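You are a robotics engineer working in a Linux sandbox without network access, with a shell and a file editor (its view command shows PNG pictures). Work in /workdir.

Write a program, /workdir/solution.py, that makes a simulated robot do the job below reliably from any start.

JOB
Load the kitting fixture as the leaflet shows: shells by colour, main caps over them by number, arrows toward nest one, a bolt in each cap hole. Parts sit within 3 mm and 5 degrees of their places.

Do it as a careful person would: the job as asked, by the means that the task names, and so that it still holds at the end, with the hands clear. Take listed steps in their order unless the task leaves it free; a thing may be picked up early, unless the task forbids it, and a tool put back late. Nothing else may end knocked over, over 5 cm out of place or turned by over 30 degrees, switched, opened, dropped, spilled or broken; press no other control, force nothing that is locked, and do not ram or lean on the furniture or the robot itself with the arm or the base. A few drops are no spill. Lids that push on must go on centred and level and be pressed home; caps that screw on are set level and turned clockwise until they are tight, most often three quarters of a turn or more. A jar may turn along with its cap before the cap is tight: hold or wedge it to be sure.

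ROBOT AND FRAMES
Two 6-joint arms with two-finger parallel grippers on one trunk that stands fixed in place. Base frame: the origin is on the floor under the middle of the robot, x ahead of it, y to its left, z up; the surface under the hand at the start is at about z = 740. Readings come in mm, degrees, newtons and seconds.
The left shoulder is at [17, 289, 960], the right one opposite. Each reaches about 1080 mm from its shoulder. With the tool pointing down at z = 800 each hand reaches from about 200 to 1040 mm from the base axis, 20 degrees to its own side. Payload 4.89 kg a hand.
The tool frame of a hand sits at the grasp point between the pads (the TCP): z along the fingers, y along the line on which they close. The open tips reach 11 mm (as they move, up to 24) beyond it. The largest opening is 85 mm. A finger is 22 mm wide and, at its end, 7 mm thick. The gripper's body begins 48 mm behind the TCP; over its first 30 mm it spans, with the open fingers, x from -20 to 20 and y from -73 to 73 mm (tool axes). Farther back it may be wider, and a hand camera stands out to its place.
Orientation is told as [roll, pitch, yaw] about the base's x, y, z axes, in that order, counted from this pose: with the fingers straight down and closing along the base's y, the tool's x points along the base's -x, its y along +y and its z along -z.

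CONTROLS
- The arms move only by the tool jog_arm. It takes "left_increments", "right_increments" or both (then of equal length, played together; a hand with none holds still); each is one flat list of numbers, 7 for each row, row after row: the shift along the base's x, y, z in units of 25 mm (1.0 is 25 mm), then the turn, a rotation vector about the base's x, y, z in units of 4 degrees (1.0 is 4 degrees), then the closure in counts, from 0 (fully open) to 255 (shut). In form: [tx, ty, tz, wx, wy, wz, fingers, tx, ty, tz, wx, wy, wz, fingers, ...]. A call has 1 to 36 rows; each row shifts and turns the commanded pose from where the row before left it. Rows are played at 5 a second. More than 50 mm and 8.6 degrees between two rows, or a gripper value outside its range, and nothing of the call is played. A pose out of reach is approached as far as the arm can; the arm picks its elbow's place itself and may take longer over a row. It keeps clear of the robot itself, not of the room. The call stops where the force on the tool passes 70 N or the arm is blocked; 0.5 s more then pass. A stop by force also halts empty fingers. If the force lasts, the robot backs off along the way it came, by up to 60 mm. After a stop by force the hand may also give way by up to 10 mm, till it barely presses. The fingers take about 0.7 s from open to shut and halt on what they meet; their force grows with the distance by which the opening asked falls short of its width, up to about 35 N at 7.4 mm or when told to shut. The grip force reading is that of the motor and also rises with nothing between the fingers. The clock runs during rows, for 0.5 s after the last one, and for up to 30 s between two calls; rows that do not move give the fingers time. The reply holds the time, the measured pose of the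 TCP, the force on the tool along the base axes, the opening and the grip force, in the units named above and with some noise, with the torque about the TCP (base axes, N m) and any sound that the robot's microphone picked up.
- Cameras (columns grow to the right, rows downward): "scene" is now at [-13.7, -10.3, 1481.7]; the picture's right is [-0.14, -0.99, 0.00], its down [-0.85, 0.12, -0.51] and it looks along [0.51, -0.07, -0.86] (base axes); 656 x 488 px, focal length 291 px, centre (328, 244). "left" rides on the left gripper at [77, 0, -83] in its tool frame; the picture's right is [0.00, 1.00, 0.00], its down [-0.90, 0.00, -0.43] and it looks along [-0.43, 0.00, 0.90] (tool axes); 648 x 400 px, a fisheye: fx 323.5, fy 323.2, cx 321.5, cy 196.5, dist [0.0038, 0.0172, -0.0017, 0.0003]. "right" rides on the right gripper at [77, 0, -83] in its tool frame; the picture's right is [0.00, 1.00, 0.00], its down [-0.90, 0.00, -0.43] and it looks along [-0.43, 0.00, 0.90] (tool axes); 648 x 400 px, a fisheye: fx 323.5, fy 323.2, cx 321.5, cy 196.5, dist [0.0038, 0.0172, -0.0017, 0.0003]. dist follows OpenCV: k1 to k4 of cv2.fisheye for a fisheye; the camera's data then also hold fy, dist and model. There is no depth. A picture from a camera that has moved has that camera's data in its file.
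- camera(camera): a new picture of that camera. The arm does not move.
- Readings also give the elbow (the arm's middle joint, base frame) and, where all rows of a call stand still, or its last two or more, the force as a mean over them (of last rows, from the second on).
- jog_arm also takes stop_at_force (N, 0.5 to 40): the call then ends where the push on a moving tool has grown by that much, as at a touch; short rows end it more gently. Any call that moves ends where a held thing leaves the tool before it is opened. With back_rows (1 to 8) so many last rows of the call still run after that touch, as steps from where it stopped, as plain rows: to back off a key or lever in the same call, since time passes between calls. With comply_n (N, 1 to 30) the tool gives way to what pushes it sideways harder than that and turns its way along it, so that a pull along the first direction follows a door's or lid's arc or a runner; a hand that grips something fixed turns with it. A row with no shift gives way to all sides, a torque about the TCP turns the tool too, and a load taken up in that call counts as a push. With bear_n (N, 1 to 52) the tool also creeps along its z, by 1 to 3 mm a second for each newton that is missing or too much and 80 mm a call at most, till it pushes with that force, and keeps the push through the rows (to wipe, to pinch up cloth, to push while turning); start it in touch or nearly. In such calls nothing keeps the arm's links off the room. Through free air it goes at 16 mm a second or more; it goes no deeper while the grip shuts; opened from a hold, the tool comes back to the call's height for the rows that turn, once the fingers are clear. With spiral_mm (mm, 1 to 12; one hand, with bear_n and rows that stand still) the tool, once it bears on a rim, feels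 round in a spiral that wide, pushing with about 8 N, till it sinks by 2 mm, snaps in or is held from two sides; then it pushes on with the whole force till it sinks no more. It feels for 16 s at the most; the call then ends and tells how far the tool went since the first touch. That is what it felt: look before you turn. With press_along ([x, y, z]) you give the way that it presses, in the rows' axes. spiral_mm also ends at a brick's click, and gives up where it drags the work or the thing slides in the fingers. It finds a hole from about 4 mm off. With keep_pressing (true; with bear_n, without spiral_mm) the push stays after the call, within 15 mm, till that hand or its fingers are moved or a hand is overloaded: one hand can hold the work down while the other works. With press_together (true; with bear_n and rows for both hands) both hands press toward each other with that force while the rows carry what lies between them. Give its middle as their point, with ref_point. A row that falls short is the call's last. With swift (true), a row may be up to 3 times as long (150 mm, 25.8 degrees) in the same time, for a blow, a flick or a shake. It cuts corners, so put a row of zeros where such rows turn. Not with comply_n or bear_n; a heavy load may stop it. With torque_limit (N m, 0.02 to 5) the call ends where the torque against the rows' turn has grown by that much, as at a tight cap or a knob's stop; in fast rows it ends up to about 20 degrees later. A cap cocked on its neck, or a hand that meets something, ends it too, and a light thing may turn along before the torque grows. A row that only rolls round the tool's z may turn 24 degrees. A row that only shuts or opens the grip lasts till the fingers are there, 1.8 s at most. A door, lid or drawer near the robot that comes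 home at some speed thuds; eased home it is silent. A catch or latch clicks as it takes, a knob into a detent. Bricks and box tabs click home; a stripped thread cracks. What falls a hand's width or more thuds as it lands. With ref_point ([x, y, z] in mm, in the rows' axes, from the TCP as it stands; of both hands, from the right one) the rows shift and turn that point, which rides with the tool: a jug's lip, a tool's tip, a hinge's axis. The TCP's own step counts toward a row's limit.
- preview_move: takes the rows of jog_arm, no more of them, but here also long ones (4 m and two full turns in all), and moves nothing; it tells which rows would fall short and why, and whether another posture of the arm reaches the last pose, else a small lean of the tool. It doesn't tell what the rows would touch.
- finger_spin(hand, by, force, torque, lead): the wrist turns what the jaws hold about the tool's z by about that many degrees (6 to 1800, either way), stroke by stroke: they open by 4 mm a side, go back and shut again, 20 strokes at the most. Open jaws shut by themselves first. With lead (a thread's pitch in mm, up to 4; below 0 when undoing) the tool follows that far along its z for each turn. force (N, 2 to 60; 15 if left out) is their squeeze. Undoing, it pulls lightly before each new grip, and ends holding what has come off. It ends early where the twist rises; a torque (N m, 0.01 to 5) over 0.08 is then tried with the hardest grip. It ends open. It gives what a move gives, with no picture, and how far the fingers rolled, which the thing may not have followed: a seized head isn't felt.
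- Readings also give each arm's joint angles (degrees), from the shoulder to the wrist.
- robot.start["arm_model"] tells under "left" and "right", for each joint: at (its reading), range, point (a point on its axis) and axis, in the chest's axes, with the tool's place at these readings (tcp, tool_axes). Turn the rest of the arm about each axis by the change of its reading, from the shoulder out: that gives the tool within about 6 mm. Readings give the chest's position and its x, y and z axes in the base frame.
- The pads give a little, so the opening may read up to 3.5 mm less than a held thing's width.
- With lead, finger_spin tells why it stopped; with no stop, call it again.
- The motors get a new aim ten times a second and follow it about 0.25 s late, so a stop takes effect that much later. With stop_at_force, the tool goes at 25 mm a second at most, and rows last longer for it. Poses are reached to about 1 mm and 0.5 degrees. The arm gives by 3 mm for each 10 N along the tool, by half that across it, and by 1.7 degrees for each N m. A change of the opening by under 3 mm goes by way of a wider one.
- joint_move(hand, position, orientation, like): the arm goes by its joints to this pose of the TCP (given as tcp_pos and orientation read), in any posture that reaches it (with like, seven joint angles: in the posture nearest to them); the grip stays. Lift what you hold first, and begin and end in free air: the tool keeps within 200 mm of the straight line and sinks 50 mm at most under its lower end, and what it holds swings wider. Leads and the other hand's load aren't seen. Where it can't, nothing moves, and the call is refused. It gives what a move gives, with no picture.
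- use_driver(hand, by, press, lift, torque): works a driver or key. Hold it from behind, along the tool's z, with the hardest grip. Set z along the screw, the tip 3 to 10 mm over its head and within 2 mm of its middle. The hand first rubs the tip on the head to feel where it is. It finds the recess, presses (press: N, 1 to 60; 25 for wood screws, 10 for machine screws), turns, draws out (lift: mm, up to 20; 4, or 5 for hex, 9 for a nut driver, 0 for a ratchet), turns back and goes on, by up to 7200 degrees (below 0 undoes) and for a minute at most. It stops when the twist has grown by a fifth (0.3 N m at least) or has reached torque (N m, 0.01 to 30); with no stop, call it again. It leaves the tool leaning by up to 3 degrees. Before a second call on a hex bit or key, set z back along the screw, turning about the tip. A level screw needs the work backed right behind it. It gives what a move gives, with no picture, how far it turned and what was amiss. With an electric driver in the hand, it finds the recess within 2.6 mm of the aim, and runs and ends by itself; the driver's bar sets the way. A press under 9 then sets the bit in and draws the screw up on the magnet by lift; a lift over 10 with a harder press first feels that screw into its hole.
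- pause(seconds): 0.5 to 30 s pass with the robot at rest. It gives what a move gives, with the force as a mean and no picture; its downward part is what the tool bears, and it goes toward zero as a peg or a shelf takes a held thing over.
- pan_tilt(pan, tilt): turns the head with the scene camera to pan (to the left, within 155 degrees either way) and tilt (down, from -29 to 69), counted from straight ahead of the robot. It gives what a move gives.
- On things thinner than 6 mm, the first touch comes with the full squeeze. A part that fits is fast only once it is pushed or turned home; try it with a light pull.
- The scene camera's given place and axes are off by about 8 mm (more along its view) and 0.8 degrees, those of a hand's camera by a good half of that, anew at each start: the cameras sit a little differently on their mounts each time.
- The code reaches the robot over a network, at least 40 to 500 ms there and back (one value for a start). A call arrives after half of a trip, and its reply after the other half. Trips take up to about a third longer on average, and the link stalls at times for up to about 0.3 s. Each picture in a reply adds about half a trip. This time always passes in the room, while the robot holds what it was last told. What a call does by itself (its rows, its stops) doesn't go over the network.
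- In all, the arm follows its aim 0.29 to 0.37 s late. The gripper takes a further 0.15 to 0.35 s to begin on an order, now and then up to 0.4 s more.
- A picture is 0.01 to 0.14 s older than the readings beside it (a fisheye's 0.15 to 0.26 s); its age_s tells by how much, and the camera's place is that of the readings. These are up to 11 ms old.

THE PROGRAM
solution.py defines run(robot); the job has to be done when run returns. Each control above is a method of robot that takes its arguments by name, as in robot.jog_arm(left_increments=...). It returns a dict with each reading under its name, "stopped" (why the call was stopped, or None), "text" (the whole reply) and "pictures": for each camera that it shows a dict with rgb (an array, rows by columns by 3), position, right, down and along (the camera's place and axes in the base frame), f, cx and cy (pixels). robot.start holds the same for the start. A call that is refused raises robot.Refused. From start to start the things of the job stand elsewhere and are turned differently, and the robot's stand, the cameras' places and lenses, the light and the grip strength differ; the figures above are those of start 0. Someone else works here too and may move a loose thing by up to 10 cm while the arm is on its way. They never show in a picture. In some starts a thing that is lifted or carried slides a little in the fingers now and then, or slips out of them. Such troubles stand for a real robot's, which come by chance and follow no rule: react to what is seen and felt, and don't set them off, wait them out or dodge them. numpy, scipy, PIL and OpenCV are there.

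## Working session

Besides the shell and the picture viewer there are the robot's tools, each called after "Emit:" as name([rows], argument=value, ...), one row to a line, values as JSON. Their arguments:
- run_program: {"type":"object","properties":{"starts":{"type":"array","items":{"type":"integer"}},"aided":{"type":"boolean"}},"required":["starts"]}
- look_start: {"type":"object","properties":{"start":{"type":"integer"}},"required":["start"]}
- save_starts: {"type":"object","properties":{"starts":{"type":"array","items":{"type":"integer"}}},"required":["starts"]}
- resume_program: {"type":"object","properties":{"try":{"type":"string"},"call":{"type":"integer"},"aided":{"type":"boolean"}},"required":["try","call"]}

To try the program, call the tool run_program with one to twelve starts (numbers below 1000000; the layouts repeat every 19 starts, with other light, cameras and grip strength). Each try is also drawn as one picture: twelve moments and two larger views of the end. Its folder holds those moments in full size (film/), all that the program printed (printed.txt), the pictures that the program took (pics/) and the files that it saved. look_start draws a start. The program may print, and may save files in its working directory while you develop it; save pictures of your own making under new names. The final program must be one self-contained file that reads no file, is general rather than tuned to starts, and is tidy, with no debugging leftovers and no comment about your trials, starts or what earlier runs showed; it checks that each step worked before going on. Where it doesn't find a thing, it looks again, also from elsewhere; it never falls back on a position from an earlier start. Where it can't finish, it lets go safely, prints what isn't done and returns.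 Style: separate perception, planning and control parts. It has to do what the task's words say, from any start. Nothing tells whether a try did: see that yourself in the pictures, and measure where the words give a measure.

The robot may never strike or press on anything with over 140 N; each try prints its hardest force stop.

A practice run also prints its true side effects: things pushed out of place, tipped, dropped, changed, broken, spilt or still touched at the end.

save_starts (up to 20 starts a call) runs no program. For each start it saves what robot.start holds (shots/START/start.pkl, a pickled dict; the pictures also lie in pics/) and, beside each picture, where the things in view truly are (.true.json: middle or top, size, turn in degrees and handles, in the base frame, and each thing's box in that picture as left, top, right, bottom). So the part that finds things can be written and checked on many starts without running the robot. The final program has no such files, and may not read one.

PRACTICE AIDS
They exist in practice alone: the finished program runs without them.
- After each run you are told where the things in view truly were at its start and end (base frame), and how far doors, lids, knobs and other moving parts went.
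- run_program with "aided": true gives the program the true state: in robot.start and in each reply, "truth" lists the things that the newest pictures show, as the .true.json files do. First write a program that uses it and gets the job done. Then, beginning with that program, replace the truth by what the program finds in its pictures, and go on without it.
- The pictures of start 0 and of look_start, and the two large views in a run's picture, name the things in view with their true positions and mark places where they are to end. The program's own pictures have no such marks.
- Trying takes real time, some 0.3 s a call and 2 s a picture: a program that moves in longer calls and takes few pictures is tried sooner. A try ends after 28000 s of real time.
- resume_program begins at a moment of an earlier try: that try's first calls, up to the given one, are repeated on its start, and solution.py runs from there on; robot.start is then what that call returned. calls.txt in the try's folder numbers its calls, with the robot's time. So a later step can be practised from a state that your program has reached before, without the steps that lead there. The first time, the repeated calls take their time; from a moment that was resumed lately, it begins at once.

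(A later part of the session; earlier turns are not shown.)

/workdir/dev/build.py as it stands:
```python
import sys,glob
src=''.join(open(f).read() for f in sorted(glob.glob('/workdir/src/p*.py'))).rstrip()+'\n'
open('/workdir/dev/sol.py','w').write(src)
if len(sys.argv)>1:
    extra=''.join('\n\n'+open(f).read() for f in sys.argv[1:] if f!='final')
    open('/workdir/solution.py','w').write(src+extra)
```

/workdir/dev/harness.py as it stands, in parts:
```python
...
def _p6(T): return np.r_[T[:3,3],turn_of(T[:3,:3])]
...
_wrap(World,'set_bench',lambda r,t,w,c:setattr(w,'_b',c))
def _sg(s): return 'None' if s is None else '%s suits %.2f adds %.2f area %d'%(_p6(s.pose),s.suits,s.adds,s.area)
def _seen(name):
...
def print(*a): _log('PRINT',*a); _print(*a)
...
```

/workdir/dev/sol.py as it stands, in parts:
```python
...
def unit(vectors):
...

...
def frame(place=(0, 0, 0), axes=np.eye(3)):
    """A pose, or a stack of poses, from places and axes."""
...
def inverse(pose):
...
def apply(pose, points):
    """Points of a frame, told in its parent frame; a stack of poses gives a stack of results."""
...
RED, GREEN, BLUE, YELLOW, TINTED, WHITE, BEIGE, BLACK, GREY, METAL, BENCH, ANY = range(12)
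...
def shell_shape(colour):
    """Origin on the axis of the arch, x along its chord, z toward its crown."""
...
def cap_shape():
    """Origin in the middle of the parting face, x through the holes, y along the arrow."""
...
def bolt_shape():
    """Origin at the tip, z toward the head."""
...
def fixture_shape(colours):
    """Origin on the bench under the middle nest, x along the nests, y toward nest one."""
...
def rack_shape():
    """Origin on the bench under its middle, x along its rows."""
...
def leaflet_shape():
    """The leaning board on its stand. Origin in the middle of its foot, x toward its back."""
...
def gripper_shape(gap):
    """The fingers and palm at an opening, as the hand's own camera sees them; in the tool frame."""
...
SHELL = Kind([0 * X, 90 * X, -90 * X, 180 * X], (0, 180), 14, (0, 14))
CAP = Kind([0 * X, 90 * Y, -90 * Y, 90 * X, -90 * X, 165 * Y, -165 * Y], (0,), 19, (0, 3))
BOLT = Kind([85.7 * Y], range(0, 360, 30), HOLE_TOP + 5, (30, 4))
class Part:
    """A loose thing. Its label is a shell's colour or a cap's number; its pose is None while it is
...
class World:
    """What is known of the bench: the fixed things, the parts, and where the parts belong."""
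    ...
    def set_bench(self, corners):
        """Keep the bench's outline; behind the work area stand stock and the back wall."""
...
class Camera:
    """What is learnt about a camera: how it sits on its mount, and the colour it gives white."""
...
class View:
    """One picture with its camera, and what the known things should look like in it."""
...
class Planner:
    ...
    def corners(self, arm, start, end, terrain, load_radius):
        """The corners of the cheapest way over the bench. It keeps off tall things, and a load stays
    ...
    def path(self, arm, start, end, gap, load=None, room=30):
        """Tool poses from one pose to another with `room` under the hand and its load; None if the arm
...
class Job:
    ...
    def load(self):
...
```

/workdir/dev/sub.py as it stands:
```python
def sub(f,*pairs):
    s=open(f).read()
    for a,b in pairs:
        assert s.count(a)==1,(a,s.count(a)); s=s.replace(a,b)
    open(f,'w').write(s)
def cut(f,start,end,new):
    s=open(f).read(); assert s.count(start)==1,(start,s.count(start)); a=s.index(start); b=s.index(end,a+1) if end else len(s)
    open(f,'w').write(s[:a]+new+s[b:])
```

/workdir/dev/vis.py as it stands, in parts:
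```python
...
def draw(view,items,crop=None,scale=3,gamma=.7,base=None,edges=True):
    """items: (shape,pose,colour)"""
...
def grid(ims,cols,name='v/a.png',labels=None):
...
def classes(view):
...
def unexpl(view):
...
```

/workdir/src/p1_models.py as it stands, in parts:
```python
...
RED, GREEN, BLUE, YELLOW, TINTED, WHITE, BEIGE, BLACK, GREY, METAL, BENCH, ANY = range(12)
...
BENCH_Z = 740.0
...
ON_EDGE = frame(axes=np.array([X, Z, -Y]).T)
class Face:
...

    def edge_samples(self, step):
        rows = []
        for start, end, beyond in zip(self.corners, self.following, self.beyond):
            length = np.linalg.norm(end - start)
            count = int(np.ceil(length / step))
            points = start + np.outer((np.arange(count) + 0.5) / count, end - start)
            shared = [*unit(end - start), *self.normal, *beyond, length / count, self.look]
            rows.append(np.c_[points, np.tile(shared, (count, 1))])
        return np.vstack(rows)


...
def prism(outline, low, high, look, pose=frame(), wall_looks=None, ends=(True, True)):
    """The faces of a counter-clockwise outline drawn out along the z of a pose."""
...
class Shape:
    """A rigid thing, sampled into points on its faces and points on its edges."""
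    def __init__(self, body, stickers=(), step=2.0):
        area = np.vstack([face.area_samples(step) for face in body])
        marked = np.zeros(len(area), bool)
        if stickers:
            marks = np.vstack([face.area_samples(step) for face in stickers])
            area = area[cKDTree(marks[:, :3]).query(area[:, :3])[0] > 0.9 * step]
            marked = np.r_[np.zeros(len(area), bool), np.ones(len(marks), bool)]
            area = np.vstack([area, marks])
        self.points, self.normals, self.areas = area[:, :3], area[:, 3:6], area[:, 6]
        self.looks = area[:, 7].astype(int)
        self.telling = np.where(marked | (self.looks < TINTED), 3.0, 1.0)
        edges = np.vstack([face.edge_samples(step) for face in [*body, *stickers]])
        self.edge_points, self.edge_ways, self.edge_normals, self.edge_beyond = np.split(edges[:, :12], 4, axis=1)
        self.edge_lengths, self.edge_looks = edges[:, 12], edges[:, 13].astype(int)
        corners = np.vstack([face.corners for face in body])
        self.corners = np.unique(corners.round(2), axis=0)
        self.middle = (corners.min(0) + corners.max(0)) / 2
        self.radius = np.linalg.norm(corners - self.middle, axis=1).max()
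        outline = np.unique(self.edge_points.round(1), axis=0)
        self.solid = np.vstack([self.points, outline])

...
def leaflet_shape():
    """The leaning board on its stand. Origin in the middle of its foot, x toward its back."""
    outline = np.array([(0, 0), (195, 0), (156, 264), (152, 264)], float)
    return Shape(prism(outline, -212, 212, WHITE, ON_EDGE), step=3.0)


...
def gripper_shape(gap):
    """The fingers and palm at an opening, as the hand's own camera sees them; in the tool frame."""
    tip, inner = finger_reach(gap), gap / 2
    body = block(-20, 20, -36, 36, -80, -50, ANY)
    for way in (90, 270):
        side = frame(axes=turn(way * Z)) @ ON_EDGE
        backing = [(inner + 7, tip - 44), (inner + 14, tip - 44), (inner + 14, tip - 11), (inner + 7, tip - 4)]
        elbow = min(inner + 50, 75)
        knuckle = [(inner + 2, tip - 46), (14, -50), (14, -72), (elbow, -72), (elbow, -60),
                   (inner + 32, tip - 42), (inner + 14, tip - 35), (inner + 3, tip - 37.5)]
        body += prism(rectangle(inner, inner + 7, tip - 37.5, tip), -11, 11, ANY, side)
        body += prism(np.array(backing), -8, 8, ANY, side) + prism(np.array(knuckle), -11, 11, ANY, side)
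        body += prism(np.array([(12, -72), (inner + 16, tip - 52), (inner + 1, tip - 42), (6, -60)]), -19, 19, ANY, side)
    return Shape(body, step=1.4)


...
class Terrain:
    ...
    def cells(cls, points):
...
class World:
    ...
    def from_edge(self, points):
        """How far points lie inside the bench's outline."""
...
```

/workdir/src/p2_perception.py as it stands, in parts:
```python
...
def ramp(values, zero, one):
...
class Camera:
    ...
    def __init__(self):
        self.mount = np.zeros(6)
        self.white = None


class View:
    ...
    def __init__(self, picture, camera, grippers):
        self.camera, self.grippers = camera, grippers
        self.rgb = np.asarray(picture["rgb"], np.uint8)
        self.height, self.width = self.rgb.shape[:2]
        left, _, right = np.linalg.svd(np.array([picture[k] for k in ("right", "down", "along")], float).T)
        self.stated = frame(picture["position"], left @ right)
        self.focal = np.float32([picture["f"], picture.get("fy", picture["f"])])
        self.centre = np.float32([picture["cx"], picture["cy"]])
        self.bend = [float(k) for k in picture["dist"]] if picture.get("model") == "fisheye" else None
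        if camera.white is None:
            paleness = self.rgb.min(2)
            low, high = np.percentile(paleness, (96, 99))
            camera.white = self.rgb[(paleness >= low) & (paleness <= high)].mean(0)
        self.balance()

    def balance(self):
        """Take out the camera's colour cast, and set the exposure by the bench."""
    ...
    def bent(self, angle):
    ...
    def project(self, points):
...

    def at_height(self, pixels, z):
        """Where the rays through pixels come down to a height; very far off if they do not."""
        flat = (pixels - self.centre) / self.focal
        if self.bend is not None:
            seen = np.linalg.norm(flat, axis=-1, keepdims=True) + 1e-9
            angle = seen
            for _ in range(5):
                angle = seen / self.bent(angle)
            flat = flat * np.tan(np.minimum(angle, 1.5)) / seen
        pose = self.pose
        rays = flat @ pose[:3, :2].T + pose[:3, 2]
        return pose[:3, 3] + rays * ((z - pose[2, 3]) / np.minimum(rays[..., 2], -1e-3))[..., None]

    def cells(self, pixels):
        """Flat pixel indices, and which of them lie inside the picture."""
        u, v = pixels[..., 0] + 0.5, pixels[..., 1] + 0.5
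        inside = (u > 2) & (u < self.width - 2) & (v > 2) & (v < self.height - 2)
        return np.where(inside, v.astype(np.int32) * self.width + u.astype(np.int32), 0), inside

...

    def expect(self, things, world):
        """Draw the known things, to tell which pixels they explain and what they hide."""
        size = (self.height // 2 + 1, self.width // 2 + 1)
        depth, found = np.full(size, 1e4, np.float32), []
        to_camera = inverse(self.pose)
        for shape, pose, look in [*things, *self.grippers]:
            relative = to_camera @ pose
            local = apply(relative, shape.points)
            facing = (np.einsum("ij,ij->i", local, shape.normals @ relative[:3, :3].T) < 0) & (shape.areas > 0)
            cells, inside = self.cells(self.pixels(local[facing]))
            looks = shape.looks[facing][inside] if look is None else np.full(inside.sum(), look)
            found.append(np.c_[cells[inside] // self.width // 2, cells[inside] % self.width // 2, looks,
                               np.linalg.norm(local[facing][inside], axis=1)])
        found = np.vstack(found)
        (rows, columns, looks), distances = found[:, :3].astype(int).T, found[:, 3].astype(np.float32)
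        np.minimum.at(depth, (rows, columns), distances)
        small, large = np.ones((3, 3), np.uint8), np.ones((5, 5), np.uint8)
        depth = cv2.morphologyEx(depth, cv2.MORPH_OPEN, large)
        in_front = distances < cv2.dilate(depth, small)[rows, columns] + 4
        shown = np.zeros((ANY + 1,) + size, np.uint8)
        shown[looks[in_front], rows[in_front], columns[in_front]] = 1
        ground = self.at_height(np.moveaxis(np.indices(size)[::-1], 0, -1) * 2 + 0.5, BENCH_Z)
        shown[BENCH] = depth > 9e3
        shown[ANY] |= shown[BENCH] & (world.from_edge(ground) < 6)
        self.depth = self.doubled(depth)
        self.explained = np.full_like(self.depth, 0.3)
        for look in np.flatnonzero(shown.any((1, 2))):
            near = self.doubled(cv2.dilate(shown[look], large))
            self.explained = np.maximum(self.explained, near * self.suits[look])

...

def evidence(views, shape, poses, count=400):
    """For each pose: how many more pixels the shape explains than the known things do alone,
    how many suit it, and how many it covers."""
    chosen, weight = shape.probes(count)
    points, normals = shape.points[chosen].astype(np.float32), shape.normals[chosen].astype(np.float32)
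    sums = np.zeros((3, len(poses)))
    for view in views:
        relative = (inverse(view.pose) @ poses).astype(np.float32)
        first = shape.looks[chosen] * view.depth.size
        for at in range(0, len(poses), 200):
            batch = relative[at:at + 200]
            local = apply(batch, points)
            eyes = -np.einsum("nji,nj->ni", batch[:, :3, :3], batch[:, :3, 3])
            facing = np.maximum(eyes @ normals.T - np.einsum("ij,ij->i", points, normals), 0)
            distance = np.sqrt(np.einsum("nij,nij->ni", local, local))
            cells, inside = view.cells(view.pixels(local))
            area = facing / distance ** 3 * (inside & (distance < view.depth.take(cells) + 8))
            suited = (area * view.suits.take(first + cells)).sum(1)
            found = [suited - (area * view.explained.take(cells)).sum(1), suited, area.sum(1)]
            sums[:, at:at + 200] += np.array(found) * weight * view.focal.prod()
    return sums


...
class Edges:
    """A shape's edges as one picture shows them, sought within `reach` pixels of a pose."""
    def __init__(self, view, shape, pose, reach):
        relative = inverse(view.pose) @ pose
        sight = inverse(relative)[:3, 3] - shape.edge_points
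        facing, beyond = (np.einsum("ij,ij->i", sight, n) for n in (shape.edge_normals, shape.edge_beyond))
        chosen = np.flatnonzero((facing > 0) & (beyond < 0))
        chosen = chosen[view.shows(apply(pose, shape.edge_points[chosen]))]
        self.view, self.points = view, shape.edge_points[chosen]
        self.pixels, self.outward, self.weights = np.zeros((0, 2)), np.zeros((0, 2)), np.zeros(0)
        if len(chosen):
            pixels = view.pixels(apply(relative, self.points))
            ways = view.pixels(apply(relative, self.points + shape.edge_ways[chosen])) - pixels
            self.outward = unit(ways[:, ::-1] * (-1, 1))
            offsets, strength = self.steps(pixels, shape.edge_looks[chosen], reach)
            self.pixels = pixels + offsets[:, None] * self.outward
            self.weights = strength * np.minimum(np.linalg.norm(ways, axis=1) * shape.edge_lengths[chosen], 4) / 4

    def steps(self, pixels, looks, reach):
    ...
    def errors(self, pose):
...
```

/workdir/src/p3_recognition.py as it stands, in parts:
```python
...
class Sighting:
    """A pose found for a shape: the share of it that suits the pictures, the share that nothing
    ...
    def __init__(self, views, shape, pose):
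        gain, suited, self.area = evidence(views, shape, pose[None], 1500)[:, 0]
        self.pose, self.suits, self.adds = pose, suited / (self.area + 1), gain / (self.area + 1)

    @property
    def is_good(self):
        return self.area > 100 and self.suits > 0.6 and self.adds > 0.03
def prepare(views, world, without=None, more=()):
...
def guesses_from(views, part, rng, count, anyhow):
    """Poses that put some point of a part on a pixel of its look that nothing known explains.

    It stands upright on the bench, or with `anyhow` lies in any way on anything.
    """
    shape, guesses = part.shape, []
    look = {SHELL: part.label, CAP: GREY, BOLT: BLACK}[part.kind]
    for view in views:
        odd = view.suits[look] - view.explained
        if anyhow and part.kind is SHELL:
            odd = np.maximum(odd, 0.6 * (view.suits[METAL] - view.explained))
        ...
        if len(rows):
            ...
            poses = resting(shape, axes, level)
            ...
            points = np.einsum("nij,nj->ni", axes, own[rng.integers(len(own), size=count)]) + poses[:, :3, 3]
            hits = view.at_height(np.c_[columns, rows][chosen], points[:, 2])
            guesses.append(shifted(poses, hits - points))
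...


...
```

```bash
cd /workdir && cat > dev/rec.py <<'E'
import sys,pickle; sys.path.insert(0,'/workdir/dev')
import numpy as np, cv2
from sol import *
import sol as S, vis
np.set_printoptions(precision=2,suppress=True,linewidth=200)
KIND={'shell':SHELL,'cap':CAP,'bolt':BOLT}
from functools import cache
@cache
def shape_of(kind,label): return shell_shape(label) if kind=='shell' else cap_shape() if kind=='cap' else bolt_shape()
@cache
def fixed_shape(k,cols): return fixture_shape(list(cols) if cols and None not in cols else [TINTED]*5) if k=='fixture' else rack_shape() if k=='rack' else leaflet_shape()
class Rec:
    def __init__(s,name):
        s.name=name; s.views={}; s.calls=[]; s.end=None
        f=open(f'/workdir/runs/{name}/rec.pkl','rb')
        while True:
            try: x=pickle.load(f)
            except Exception: break
            if x[0]=='view': s.views[x[1]]=x
            elif x[0]=='call': s.calls.append(x)
            else: s.end=x[1]
        s.last=s.views[max(s.views)][6]
    def world(s,st):
        w=World(); w.colours,w.digits=st['colours'],st['digits']
        w.fixed={k:(fixed_shape(k,tuple(w.colours)),T,ANY if k=='leaflet' else None) for k,T in st['fixed'].items()}
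        for k,l,T in st['parts']:
            p=Part(KIND[k],shape_of(k,l if k=='shell' else None),l); p.pose=T; w.parts.append(p)
        if st['bench'] is not None: w.set_bench(st['bench'])
        return w
    def view(s,i,st=None):
        _,_,name,p,gr,truth,st0,n,held=s.views[i]; p=dict(p); p['rgb']=cv2.imdecode(np.frombuffer(p['rgb'],np.uint8),1)
        c=Camera(); c.mount,c.white=(st or s.last)['cams'][name]
        v=View(p,c,[(gripper_shape(3*round(g/3)),T,None) for g,T in gr]); v.id=i; v.truth=truth; v.state=st0; v.held=held; v.tool=gr[name=='right'][1]; v.call=n; v.gap=gr[name=='right'][0]
        return v
    def call(s,name,vid,k=0):
        c=[c for c in s.calls if c[1]==name and vid in c[2]][k]
        return s.unpack(c)
    def unpack(s,c):
        w=s.world(c[3]); return [s.view(i) for i in c[2]],w,w.parts[c[4]],c[5],c[6]
def plain(v,scale=1): return vis.draw(v,[],None,scale)
if __name__=='__main__':
    r=Rec(sys.argv[1]); ids=[int(a) for a in sys.argv[2:]]
    vis.grid([plain(r.view(i)) for i in ids],3 if len(ids)>4 else 2,labels=ids)
E
python dev/rec.py 011_start0 57 58 67 68 69 71 && cut -c1-200 runs/011_start3/log.txt | tail -42 | head -24; cut -c1-200 runs/011_start5/log.txt | tail -36
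```

```text
 476.0 PRINT yellow shell: no way to grip it was found
 478.6 transfer yellow shell call 293 None 0.8s
 478.6 PRINT yellow shell: no way to grip it was found
 478.6    !call 294 jog_arm None None ['left hand out of reach, approached as far as the arm can'] [547.9, -84.2, 1264.5] F [0.4, -0.2, -0.3] gap 85.2
 480.7 transfer yellow shell call 294 None 1.3s
 480.7 PRINT yellow shell: no way to grip it was found
 480.7    !call 295 jog_arm None None ['left hand out of reach, approached as far as the arm can'] [547.5, -82.8, 1265.6] F [0.3, -0.7, 0.1] gap 85.2
 483.0 transfer yellow shell call 295 None 0.7s
 483.0 PRINT yellow shell: no way to grip it was found
 483.0    !call 296 jog_arm None None ['left hand out of reach, approached as far as the arm can'] [547.1, -82.4, 1268.4] F [-0.4, 0.1, -0.8] gap 85.2
 484.6 transfer yellow shell call 296 None 0.6s
 484.6 PRINT yellow shell: no way to grip it was found
 484.6    !call 297 jog_arm None None ['left hand out of reach, approached as far as the arm can'] [545.5, -81.5, 1270.2] F [0.1, 0.2, -0.2] gap 85.2
 486.1 transfer yellow shell call 297 None 0.9s
 486.1 PRINT yellow shell: no way to grip it was found
 486.1    !call 298 jog_arm None None ['left hand out of reach, approached as far as the arm can'] [545.5, -81.2, 1272.3] F [-0.8, -1.0, -0.3] gap 85.2
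 488.0 transfer yellow shell call 298 None 1.5s
 488.0 PRINT yellow shell: no way to grip it was found
 488.0    !call 299 jog_arm None None ['left hand out of reach, approached as far as the arm can'] [544.8, -80.8, 1274.5] F [-0.6, -0.7, -0.1] gap 85.2
 490.4 transfer yellow shell call 299 None 1.3s
 490.4 PRINT yellow shell: no way to grip it was found
 490.4    !call 300 jog_arm None None ['left hand out of reach, approached as far as the arm can'] [544.6, -80.0, 1276.6] F [0.4, 0.3, 0.6] gap 85.2
 492.7 PRINT Stopped: the yellow shell could not be put in place
 492.7    !call 301 jog_arm None None ['left hand out of reach, approached as far as the arm can'] [543.7, -79.0, 1278.4] F [-0.3, 0.0, -0.9] gap 85.2
 324.2    track yellow shell [52] [331.1  23.1 740.4   0.1  -0.1  88. ] suits 0.94 adds 0.60 area 14940 d [ 0.2  0.   0.4  0.1 -0.1 -0.1]  0.1s
 327.1    close 19 18.8 19.5 call 205
 327.1    release [   0. -186.   34.    0.    0.   -0.] tool [ 585.6 -235.5  810.3    0.3   -0. ] fall 0.0 n 54 0.1s
 331.7    find_in_hand yellow shell [53] [ 446.4 -174.4  764.4   -0.1   -1.6   14.1] suits 0.92 adds 0.42 area 14858 slide [ 0.6  0.5 -0.5  0.3 -1.4 -0.2]  0.2s
 331.7    release [   0. -186.   34.    0.    0.   -0.] tool [ 586.2 -236.   809.8    1.7   -0.2] fall 0.0 n 21 0.1s
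 335.5    find_in_hand yellow shell [54] [ 584.1 -234.6  806.9   -0.4    0.7    0.1] suits 0.96 adds 0.45 area 14687 slide [ 0.7  0.4 -0.4  0.1  0.8 -0.2]  0.2s
 337.5    settle [-0.2  0.4  0.1]
 337.5    !call 213 jog_arm stopped in row 5 (right hand): the force on the tool changed by as much as was asked; the commanded pose now lies on the row's line, as far along as the tool got None [] [5
 339.3    feel [-0.5 -0.2  2.2] F [0.8, 0.0, 0.3]
 343.5    track yellow shell [55] [ 585.1 -235.8  774.7   -0.1   -0.8   -0.1] suits 0.99 adds 0.65 area 7162 d [ 0.2 -0.3  0.7 -0.1 -0.8 -0.1]  0.1s
 349.1 transfer cap 5 call 219 ('left', '[549.2 300.3 787.9   0.  -91.7]', 24, 44) 0.8s
 355.7    track cap 5 [56] [548.5 301.4 740.9  -0.4   1.1 -91.8] suits 0.83 adds 0.52 area 11776 d [-0.2  0.9  0.8  0.5  1.  -0.2]  0.1s
 355.7    read_cap [56]  [0.6, 0.56, 0.65, 0.66, 0.76]
 357.9    settle [ 0.  -0.1  0.3]
 360.7    feel [1.1 0.7 0. ] F [-0.6, -0.3, -0.1]
 360.7    track cap 5 [57] [549.2 301.8 740.8   0.6   0.5 -91.7] suits 0.77 adds 0.42 area 28751 d [ 0.2  0.3  0.8  0.7 -0.1  0.1]  0.1s
 364.0    close 24 23.7 20.1 call 226
 364.0    release [   0. -186.   34.    0.    0.   -0.] tool [ 584.2 -235.5  821.9    0.1   -0. ] fall 0.0 n 88 0.1s
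 371.2    find_in_hand cap 5 [58] [ 446.9 -165.6  780.4   -0.2    0.9   -9.2] suits 0.78 adds 0.19 area 28777 slide [-0.6  0.4 -0.9 -0.   0.8  0.1]  0.2s
 371.2    release [   0. -186.   34.    0.    0.   -0.] tool [ 583.6 -235.9  821.     0.7    0. ] fall 0.0 n 21 0.1s
 375.4    LOST yellow shell in look [ 584.9 -235.8  788. ]
 375.4    find_in_hand cap 5 [59] [ 586.3 -234.8  815.3    0.    -0.7    0.2] suits 0.83 adds -0.01 area 28495 slide [-0.4  0.2  0.2  0.4 -0.2 -0.1]  0.2s
 378.9    settle [-0.1  0.1  0.7]
 378.9    !call 235 jog_arm stopped in row 7 (left hand): the force on the tool changed by as much as was asked; the commanded pose now lies on the row's line, as far along as the tool got None [] [58
 381.4    feel [-0.4  0.1  2. ] F [0.1, -0.2, -6.5]
 385.4    track cap 5 [60] [ 585.4 -235.6  774.3   -0.4    0.2    0.2] suits 0.83 adds 0.02 area 12431 d [ 0.8  0.1  0.3 -0.4  0.2  0.2]  0.1s
 385.4    LOST cap 5 in confirm [ 584.7 -235.5  802.8]
 385.4    LOST cap 5 in put_down [ 584.7 -235.5  802.8]
 404.2    find_fallen yellow shell [61, 62, 63] [ 540.4 -221.5  813.1  124.9  -85.3   28.8] suits 0.96 adds 0.08 area 3957   2.3s
 430.1    find_fallen yellow shell [64, 65, 66] [ 572.4 -297.3  776.1   -9.1 -176.   -16.2] suits 0.92 adds 0.12 area 5347   1.9s
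 454.5    find_fallen cap 5 [67, 68, 69] None   3.0s
 495.8    find_fallen cap 5 [70, 71, 72, 73] None   3.6s
 537.6    find_fallen cap 5 [74, 75, 76, 77, 78, 79] None   6.2s
 611.7    find_fallen cap 5 [80, 81, 82, 83, 84, 85, 86, 87, 88, 89, 90, 91] None   10.0s
 611.7 PRINT Stopped: the cap 5 was not found
 628.4 PRINT Not in place: yellow shell, cap 1, cap 5, cap 2, cap 4, cap 3, bolt, bolt, bolt, bolt, bolt, bolt, bolt, bolt, bolt, bolt
```

View /workdir/v/a.png

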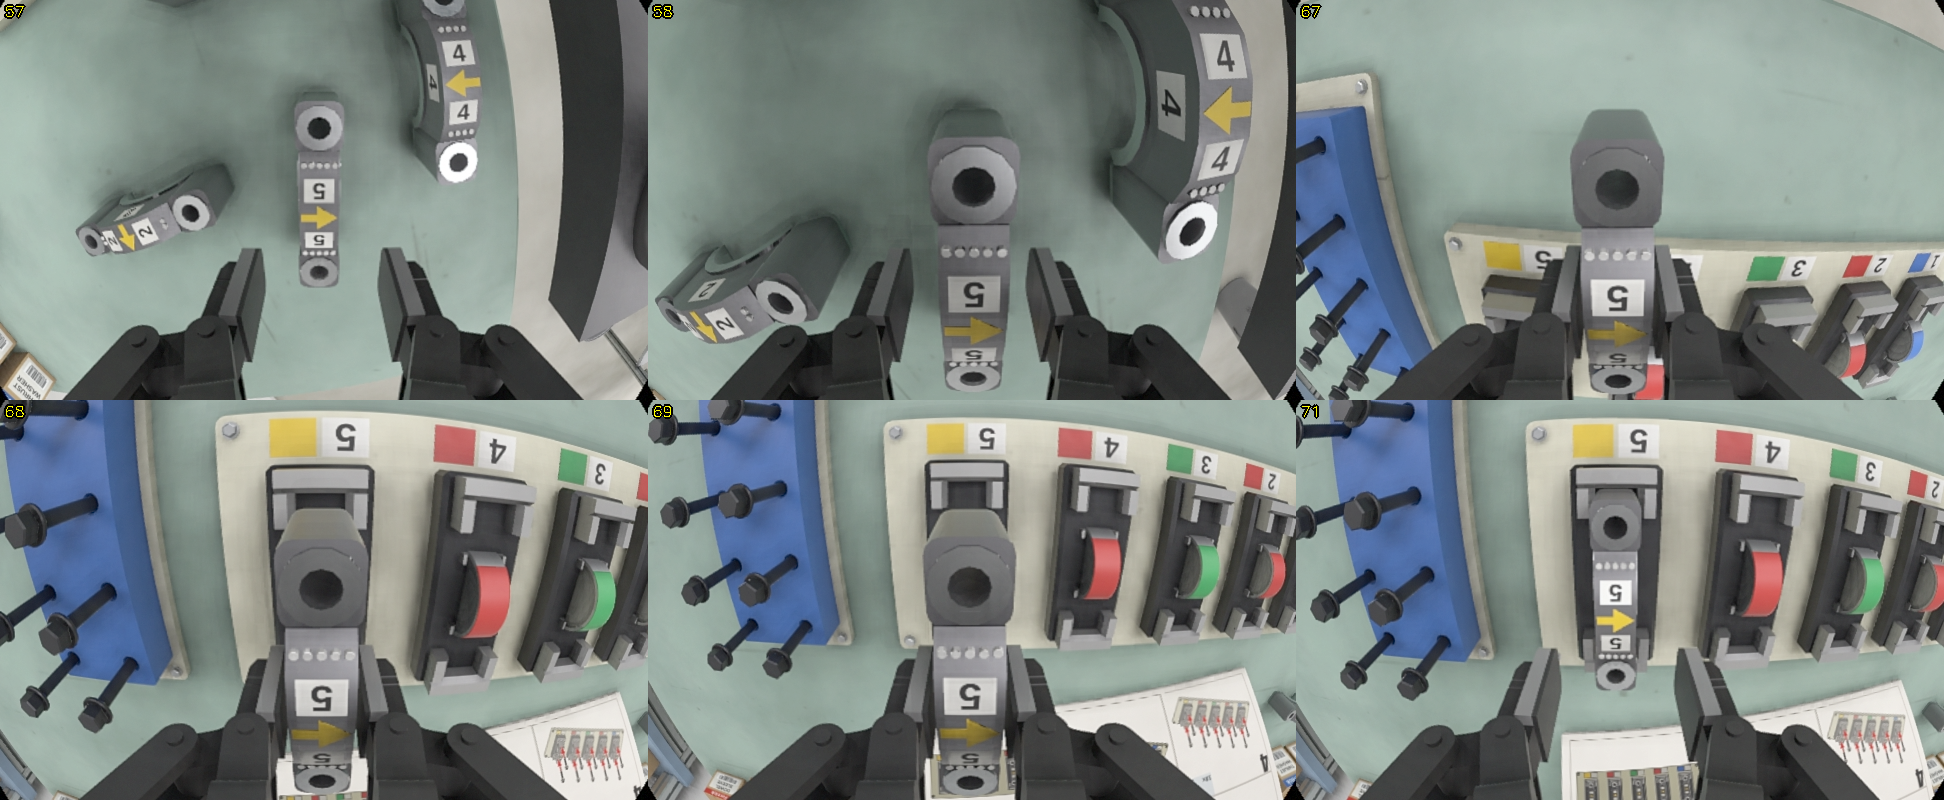

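```bash
cd /workdir && cut -c1-220 runs/011_start3/log.txt | grep -n "yellow\|preview\|PRINT\|LOST\|calib\|fixed" | head -30
```

```text
2:  75.7 calibrate 12 [584.4 100.2 740.    0.    0.    0.2] share 0.99 [[1.31, -1.51, -2.73, 0.14, 0.39, 0.26], [0.06, 4.14, -2.56, -0.31, 0.57, 0.09], [0.0, 0.0, 0.0, 0.0, 0.0, 0.0]] 3.3s
3: 110.7 fixed rack [ -61.  -345.5   -0.     0.    -0.    -0.1]
4: 110.7 fixed leaflet [208.2 -17.1   0.   -0.    0.   -9. ]
10: 110.7    find_upright yellow shell [13, 14, 15, 16, 17, 18] [ 410.8  -19.7  740.    -0.    -0.  -173.6] suits 0.94 adds 0.62 area 6167   1.5s
103: 315.5 transfer yellow shell call 190 ('left', '[410.8 -19.7 776.4   0.    6.4]', 19, 39) 1.0s
104: 320.1    track yellow shell [48] [ 410.2  -19.1  740.3    1.6    0.5 -172.4] suits 0.96 adds 0.64 area 8152 d [-0.8  0.5  0.3  0.4 -1.1  1.2]  0.1s
107: 324.0    track yellow shell [49] [ 409.5  -19.2  740.7    1.1    0.1 -172.3] suits 0.94 adds 0.62 area 15033 d [-0.7 -0.1  0.7  0.1 -0.7  0.1]  0.1s
110: 329.1    find_in_hand yellow shell [50] [ 438.5  -30.1  769.4    2.4    0.2 -173.6] suits 0.93 adds 0.43 area 14868 slide [ 0.2  0.3 -0.6  0.2 -1.6 -0.4]  0.2s
112: 332.6    find_in_hand yellow shell [51] [ 585.5  -85.8  807.     0.3   -0.  -179.4] suits 0.95 adds 0.44 area 14891 slide [ 0.1 -0.1  0.1  0.1 -0.  -0.3]  0.2s
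116: 344.1    track yellow shell [52] [583.7 -85.5 775.9  -2.3  -0.5 180. ] suits 1.00 adds 0.66 area 7263 d [-1.8  0.2  1.9  0.3 -1.4 -0.2]  0.1s
117: 344.1 transfer yellow shell call 213 ('left', '[582.7 -85.7 812.3   1.5  -0. ]', 19, 39) 1.0s
118: 347.6    track yellow shell [53] [583.4 -85.6 775.9  -1.6  -0.1 179.9] suits 0.99 adds 0.65 area 8056 d [-0.1 -0.  -0.  -0.2  0.4 -0.1]  0.1s
121: 351.6    track yellow shell [54] [ 583.2  -85.6  775.6    1.7    0.4 -179.9] suits 0.98 adds 0.62 area 14329 d [-0.2 -0.  -0.3  0.2 -0.1  0.2]  0.1s
124: 356.0    find_in_hand yellow shell [55] [ 583.4  -85.7  801.     1.7   -0.7 -179.6] suits 0.95 adds 0.43 area 14416 slide [-0.5  0.5  0.5  0.6  0.  -0.5]  0.2s
126: 358.0    find_in_hand yellow shell [56] [ 585.7  -86.1  801.6    0.7   -0.5 -179.4] suits 0.95 adds 0.45 area 14209 slide [-0.1 -0.   1.   0.1 -0.5 -0.2]  0.2s
130: 369.5    track yellow shell [57] [583.9 -85.8 775.1  -1.7   0.2 179.9] suits 0.99 adds 0.65 area 7079 d [-1.5  0.   1.1 -0.1 -1.1 -0.3]  0.1s
141: 399.2    LOST yellow shell in look [583.6 -85.8 788.4]
158: 442.4    find_fallen yellow shell [65, 66, 67] [ 551.3  -63.3  841.7  -48.8 -149.6   28.1] suits 1.00 adds 0.04 area 3983   2.2s
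159: 466.8    find_fallen yellow shell [68, 69, 70] [554.4 -66.8 844.1 151.  -60.7 -20.1] suits 0.98 adds 0.04 area 7302   1.5s
160: 466.8 transfer yellow shell call 289 None 0.6s
161: 466.8 PRINT yellow shell: no way to grip it was found
162: 471.0 transfer yellow shell call 290 None 0.9s
163: 471.0 PRINT yellow shell: no way to grip it was found
164: 473.6 transfer yellow shell call 291 None 0.7s
165: 473.6 PRINT yellow shell: no way to grip it was found
166: 476.0 transfer yellow shell call 292 None 0.8s
167: 476.0 PRINT yellow shell: no way to grip it was found
168: 478.6 transfer yellow shell call 293 None 0.8s
169: 478.6 PRINT yellow shell: no way to grip it was found
171: 480.7 transfer yellow shell call 294 None 1.3s
```

```bash
cd /workdir && python - <<'E'
import sys; sys.path.insert(0,'dev')
from sub import *
sub('src/p1_models.py',
("""    def edge_samples(self, step):
""","""    def outline(self, step):
        \"\"\"The corners with points between them, for a lens that bends straight lines.\"\"\"
        counts = np.ceil(np.linalg.norm(self.following - self.corners, axis=1) / step).astype(int)
        return np.vstack([np.linspace(*side, endpoint=False) for side in zip(self.corners, self.following, counts)])

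    def edge_samples(self, step):
"""),
("""        edges = np.vstack([face.edge_samples(step) for face in [*body, *stickers]])
""","""        self.faces = [*body, *stickers]
        outlines = [face.outline(12) for face in self.faces]
        self.outlines, self.starts = np.vstack(outlines), np.cumsum([0, *map(len, outlines)])
        self.planes = np.array([(*face.normal, -face.normal @ face.corners[0]) for face in self.faces])
        edges = np.vstack([face.edge_samples(step) for face in self.faces])
"""),
("    return Shape(body, step=1.4)","    return Shape(body, step=20)"),
("    return Shape(prism(outline, -212, 212, WHITE, ON_EDGE), step=3.0)","    return Shape(prism(outline, -212, 212, WHITE, ON_EDGE), step=3.0)"),
)
cut('src/p2_perception.py',"    def at_height(self, pixels, z):","    def cells(self, pixels):",'''    def rays(self, pixels):
        """The directions of pixels in the camera's frame."""
        flat = (pixels - self.centre) / self.focal
        if self.bend is None:
            return unit(np.concatenate([flat, np.ones_like(flat[..., :1])], -1))
        angle = seen = np.linalg.norm(flat, axis=-1, keepdims=True)
        for _ in range(5):
            angle = seen / self.bent(angle)
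        return np.concatenate([unit(flat) * np.sin(angle), np.cos(angle)], -1)

    def at_height(self, rays, z):
        """Where rays come down to a height; very far off if they do not."""
        pose = self.pose
        rays = rays @ pose[:3, :3].T
        return pose[:3, 3] + rays * ((z - pose[2, 3]) / np.minimum(rays[..., 2], -1e-3))[..., None]

''')
cut('src/p2_perception.py',"    def expect(self, things, world):","def evidence(",'''    def draw(self, shape, pose, look, looks):
        """Draw a shape's faces into the depths and a picture of looks, where they are in front."""
        to_shape = inverse(pose) @ self.pose
        pixels, planes = self.project(apply(pose, shape.outlines)), shape.planes @ to_shape
        size = (self.width, self.height)
        lows = np.clip(np.minimum.reduceat(pixels, shape.starts[:-1]), 0, size).astype(int)
        highs = np.clip(np.maximum.reduceat(pixels, shape.starts[:-1]) + 2, 0, size).astype(int)
        for i in np.flatnonzero((planes[:, 3] > 0) & (highs > lows).all(1)):
            box = np.s_[lows[i, 1]:highs[i, 1], lows[i, 0]:highs[i, 0]]
            outline = np.clip(pixels[shape.starts[i]:shape.starts[i + 1]] - lows[i], -2000, 2000)
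            covered = cv2.fillPoly(np.zeros(looks[box].shape, np.uint8), [np.int32(outline * 8)], 1, shift=3)
            depth = planes[i, 3] / np.maximum(self.camera.rays[box] @ -planes[i, :3].astype(np.float32), 1e-6)
            nearer = (covered > 0) & (depth < self.depth[box])
            self.depth[box][nearer] = depth[nearer]
            looks[box][nearer] = shape.faces[i].look if look is None else look

    def expect(self, things, world):
        """Draw the known things, to tell which pixels they explain and what they hide."""
        self.depth[:] = 1e4
        on_bench = world.from_edge(self.at_height(self.camera.rays[::4, ::4], BENCH_Z)) > 6
        looks = cv2.resize(np.uint8(np.where(on_bench, BENCH, ANY)), (self.width, self.height), interpolation=0)
        for thing in [*things, *self.grippers]:
            self.draw(*thing, looks)
        self.explained[:] = 0.3
        for look in np.flatnonzero(np.bincount(looks.ravel())):
            near = cv2.dilate(np.uint8(looks == look), np.ones((7, 7), np.uint8)) > 0
            self.explained[near] = np.maximum(self.explained[near], self.suits[look][near])


''')
sub('src/p2_perception.py',
("        self.white = None\n","        self.white = self.rays = None\n"),
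("""            camera.white = self.rgb[(paleness >= low) & (paleness <= high)].mean(0)
""","""            camera.white = self.rgb[(paleness >= low) & (paleness <= high)].mean(0)
        if camera.rays is None:
            camera.rays = self.rays(np.dstack(np.indices(self.rgb.shape[:2])[::-1])).astype(np.float32)
"""),
("""        self.pixels, self.outward, self.weights = np.zeros((0, 2)), np.zeros((0, 2)), np.zeros(0)
""","""        self.pixels, self.outward = np.zeros((2, 0, 2))
        self.lengths, self.weights = np.zeros((2, 0))
"""),
("""            self.weights = strength * np.minimum(np.linalg.norm(ways, axis=1) * shape.edge_lengths[chosen], 4) / 4
""","""            self.lengths = np.minimum(np.linalg.norm(ways, axis=1) * shape.edge_lengths[chosen], 4) / 4
            self.weights = strength * self.lengths
"""),
)
sub('src/p3_recognition.py',
("hits = view.at_height(np.c_[columns, rows][chosen], points[:, 2])","hits = view.at_height(view.camera.rays[rows[chosen], columns[chosen]], points[:, 2])"),
("""        self.pose, self.suits, self.adds = pose, suited / (self.area + 1), gain / (self.area + 1)
""","""        self.pose, self.suits, self.adds = pose, suited / (self.area + 1), gain / (self.area + 1)
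        edges = [Edges(view, shape, pose, 3) for view in views]
        self.traced = sum(e.weights @ ramp(np.abs(e.errors(pose)), 2, 1) for e in edges) / (1 + sum(e.lengths.sum() for e in edges))
"""))
sub('dev/harness.py',("suits %.2f adds %.2f area %d'%(_p6(s.pose),s.suits,s.adds,s.area)","s%.2f a%.2f e%.2f n%d'%(_p6(s.pose),s.suits,s.adds,s.traced,s.area)"))
E
python dev/build.py && cat > dev/h1.py <<'E'
from rec import *
import time
r=Rec('011_start0'); ims=[]
for name,vid in (('find_in_hand',68),('track',71),('track',57)):
    vs,w,p,a,T=r.call(name,vid); v=vs[0]
    t=time.time(); prepare(vs,w,p); print(time.time()-t)
    ims.append(vis.unexpl(v)); ims.append(vis.classes(v))
    prepare(vs,w,p,[(p.shape,T,None)]); ims.append(vis.unexpl(v))
vis.grid(ims,3)
for n in ('011_start0','011_start5'):
  r=Rec(n)
  for c in r.calls:
    if c[6] is None or c[1]=='find_upright': continue
    vs,w,p,a,T=r.unpack(c)
    if p.kind is SHELL and c[1]!='find_fallen' and c[2][0]%4: continue
    prepare(vs,w,p); s=Sighting(vs,p.shape,T); print(c[1],c[2],p,'%.2f %.2f %.2f'%(s.suits,s.adds,s.traced))
E
python dev/h1.py
```

```text
0.04397106170654297
0.04492640495300293
0.022745847702026367
track [19] cap None 0.78 0.48 0.70
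track [20] cap None 0.82 0.52 0.68
track [21] cap None 0.79 0.43 0.58
track [22] cap None 0.82 0.52 0.58
track [23] cap None 0.81 0.37 0.64
track [24] blue shell 0.95 0.61 0.83
track [28] blue shell 0.99 0.65 0.96
find_fallen [31, 32, 33] red shell 0.95 0.64 0.83
find_fallen [34, 35, 36] red shell 0.97 0.65 0.76
find_in_hand [40] red shell 0.95 0.46 0.75
find_in_hand [44] green shell 0.88 0.40 0.61
track [48] red shell 0.93 0.60 0.80
track [52] yellow shell 0.96 0.63 0.84
track [56] yellow shell 0.99 0.66 0.96
track [57] cap 5 0.81 0.50 0.69
track [58] cap 5 0.72 0.38 0.59
find_fallen [59, 60, 61] cap 5 0.80 0.44 0.74
find_fallen [62, 63, 64] cap 5 0.79 0.41 0.70
track [65] cap 5 0.76 0.43 0.66
track [66] cap 5 0.73 0.36 0.53
find_in_hand [67] cap 5 0.71 0.04 0.51
find_in_hand [68] cap 5 0.75 -0.03 0.45
find_in_hand [69] cap 5 0.75 -0.05 0.45
find_in_hand [70] cap 5 0.75 -0.04 0.45
track [71] cap 5 0.81 0.03 0.51
find_fallen [72, 73, 74] yellow shell 0.94 0.10 0.43
find_fallen [75, 76, 77] yellow shell 0.96 0.09 0.41
track [19] cap None 0.84 0.47 0.66
track [20] cap None 0.89 0.55 0.64
track [21] cap None 0.88 0.54 0.77
track [22] cap None 0.83 0.46 0.72
track [23] cap None 0.82 0.40 0.73
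track [24] blue shell 0.96 0.62 0.78
track [28] blue shell 0.99 0.65 0.96
find_in_hand [32] red shell 0.95 0.46 0.79
find_in_hand [36] green shell 0.86 0.38 0.52
track [40] green shell 0.99 0.64 0.58
find_in_hand [44] green shell 0.88 0.37 0.60
find_in_hand [48] red shell 0.92 0.44 0.68
track [52] yellow shell 0.94 0.60 0.80
track [56] cap 5 0.83 0.52 0.61
track [57] cap 5 0.77 0.42 0.49
find_in_hand [58] cap 5 0.78 0.20 0.46
find_in_hand [59] cap 5 0.83 0.01 0.43
track [60] cap 5 0.83 0.03 0.50
find_fallen [61, 62, 63] yellow shell 0.96 0.11 0.31
find_fallen [64, 65, 66] yellow shell 0.92 0.13 0.07
```

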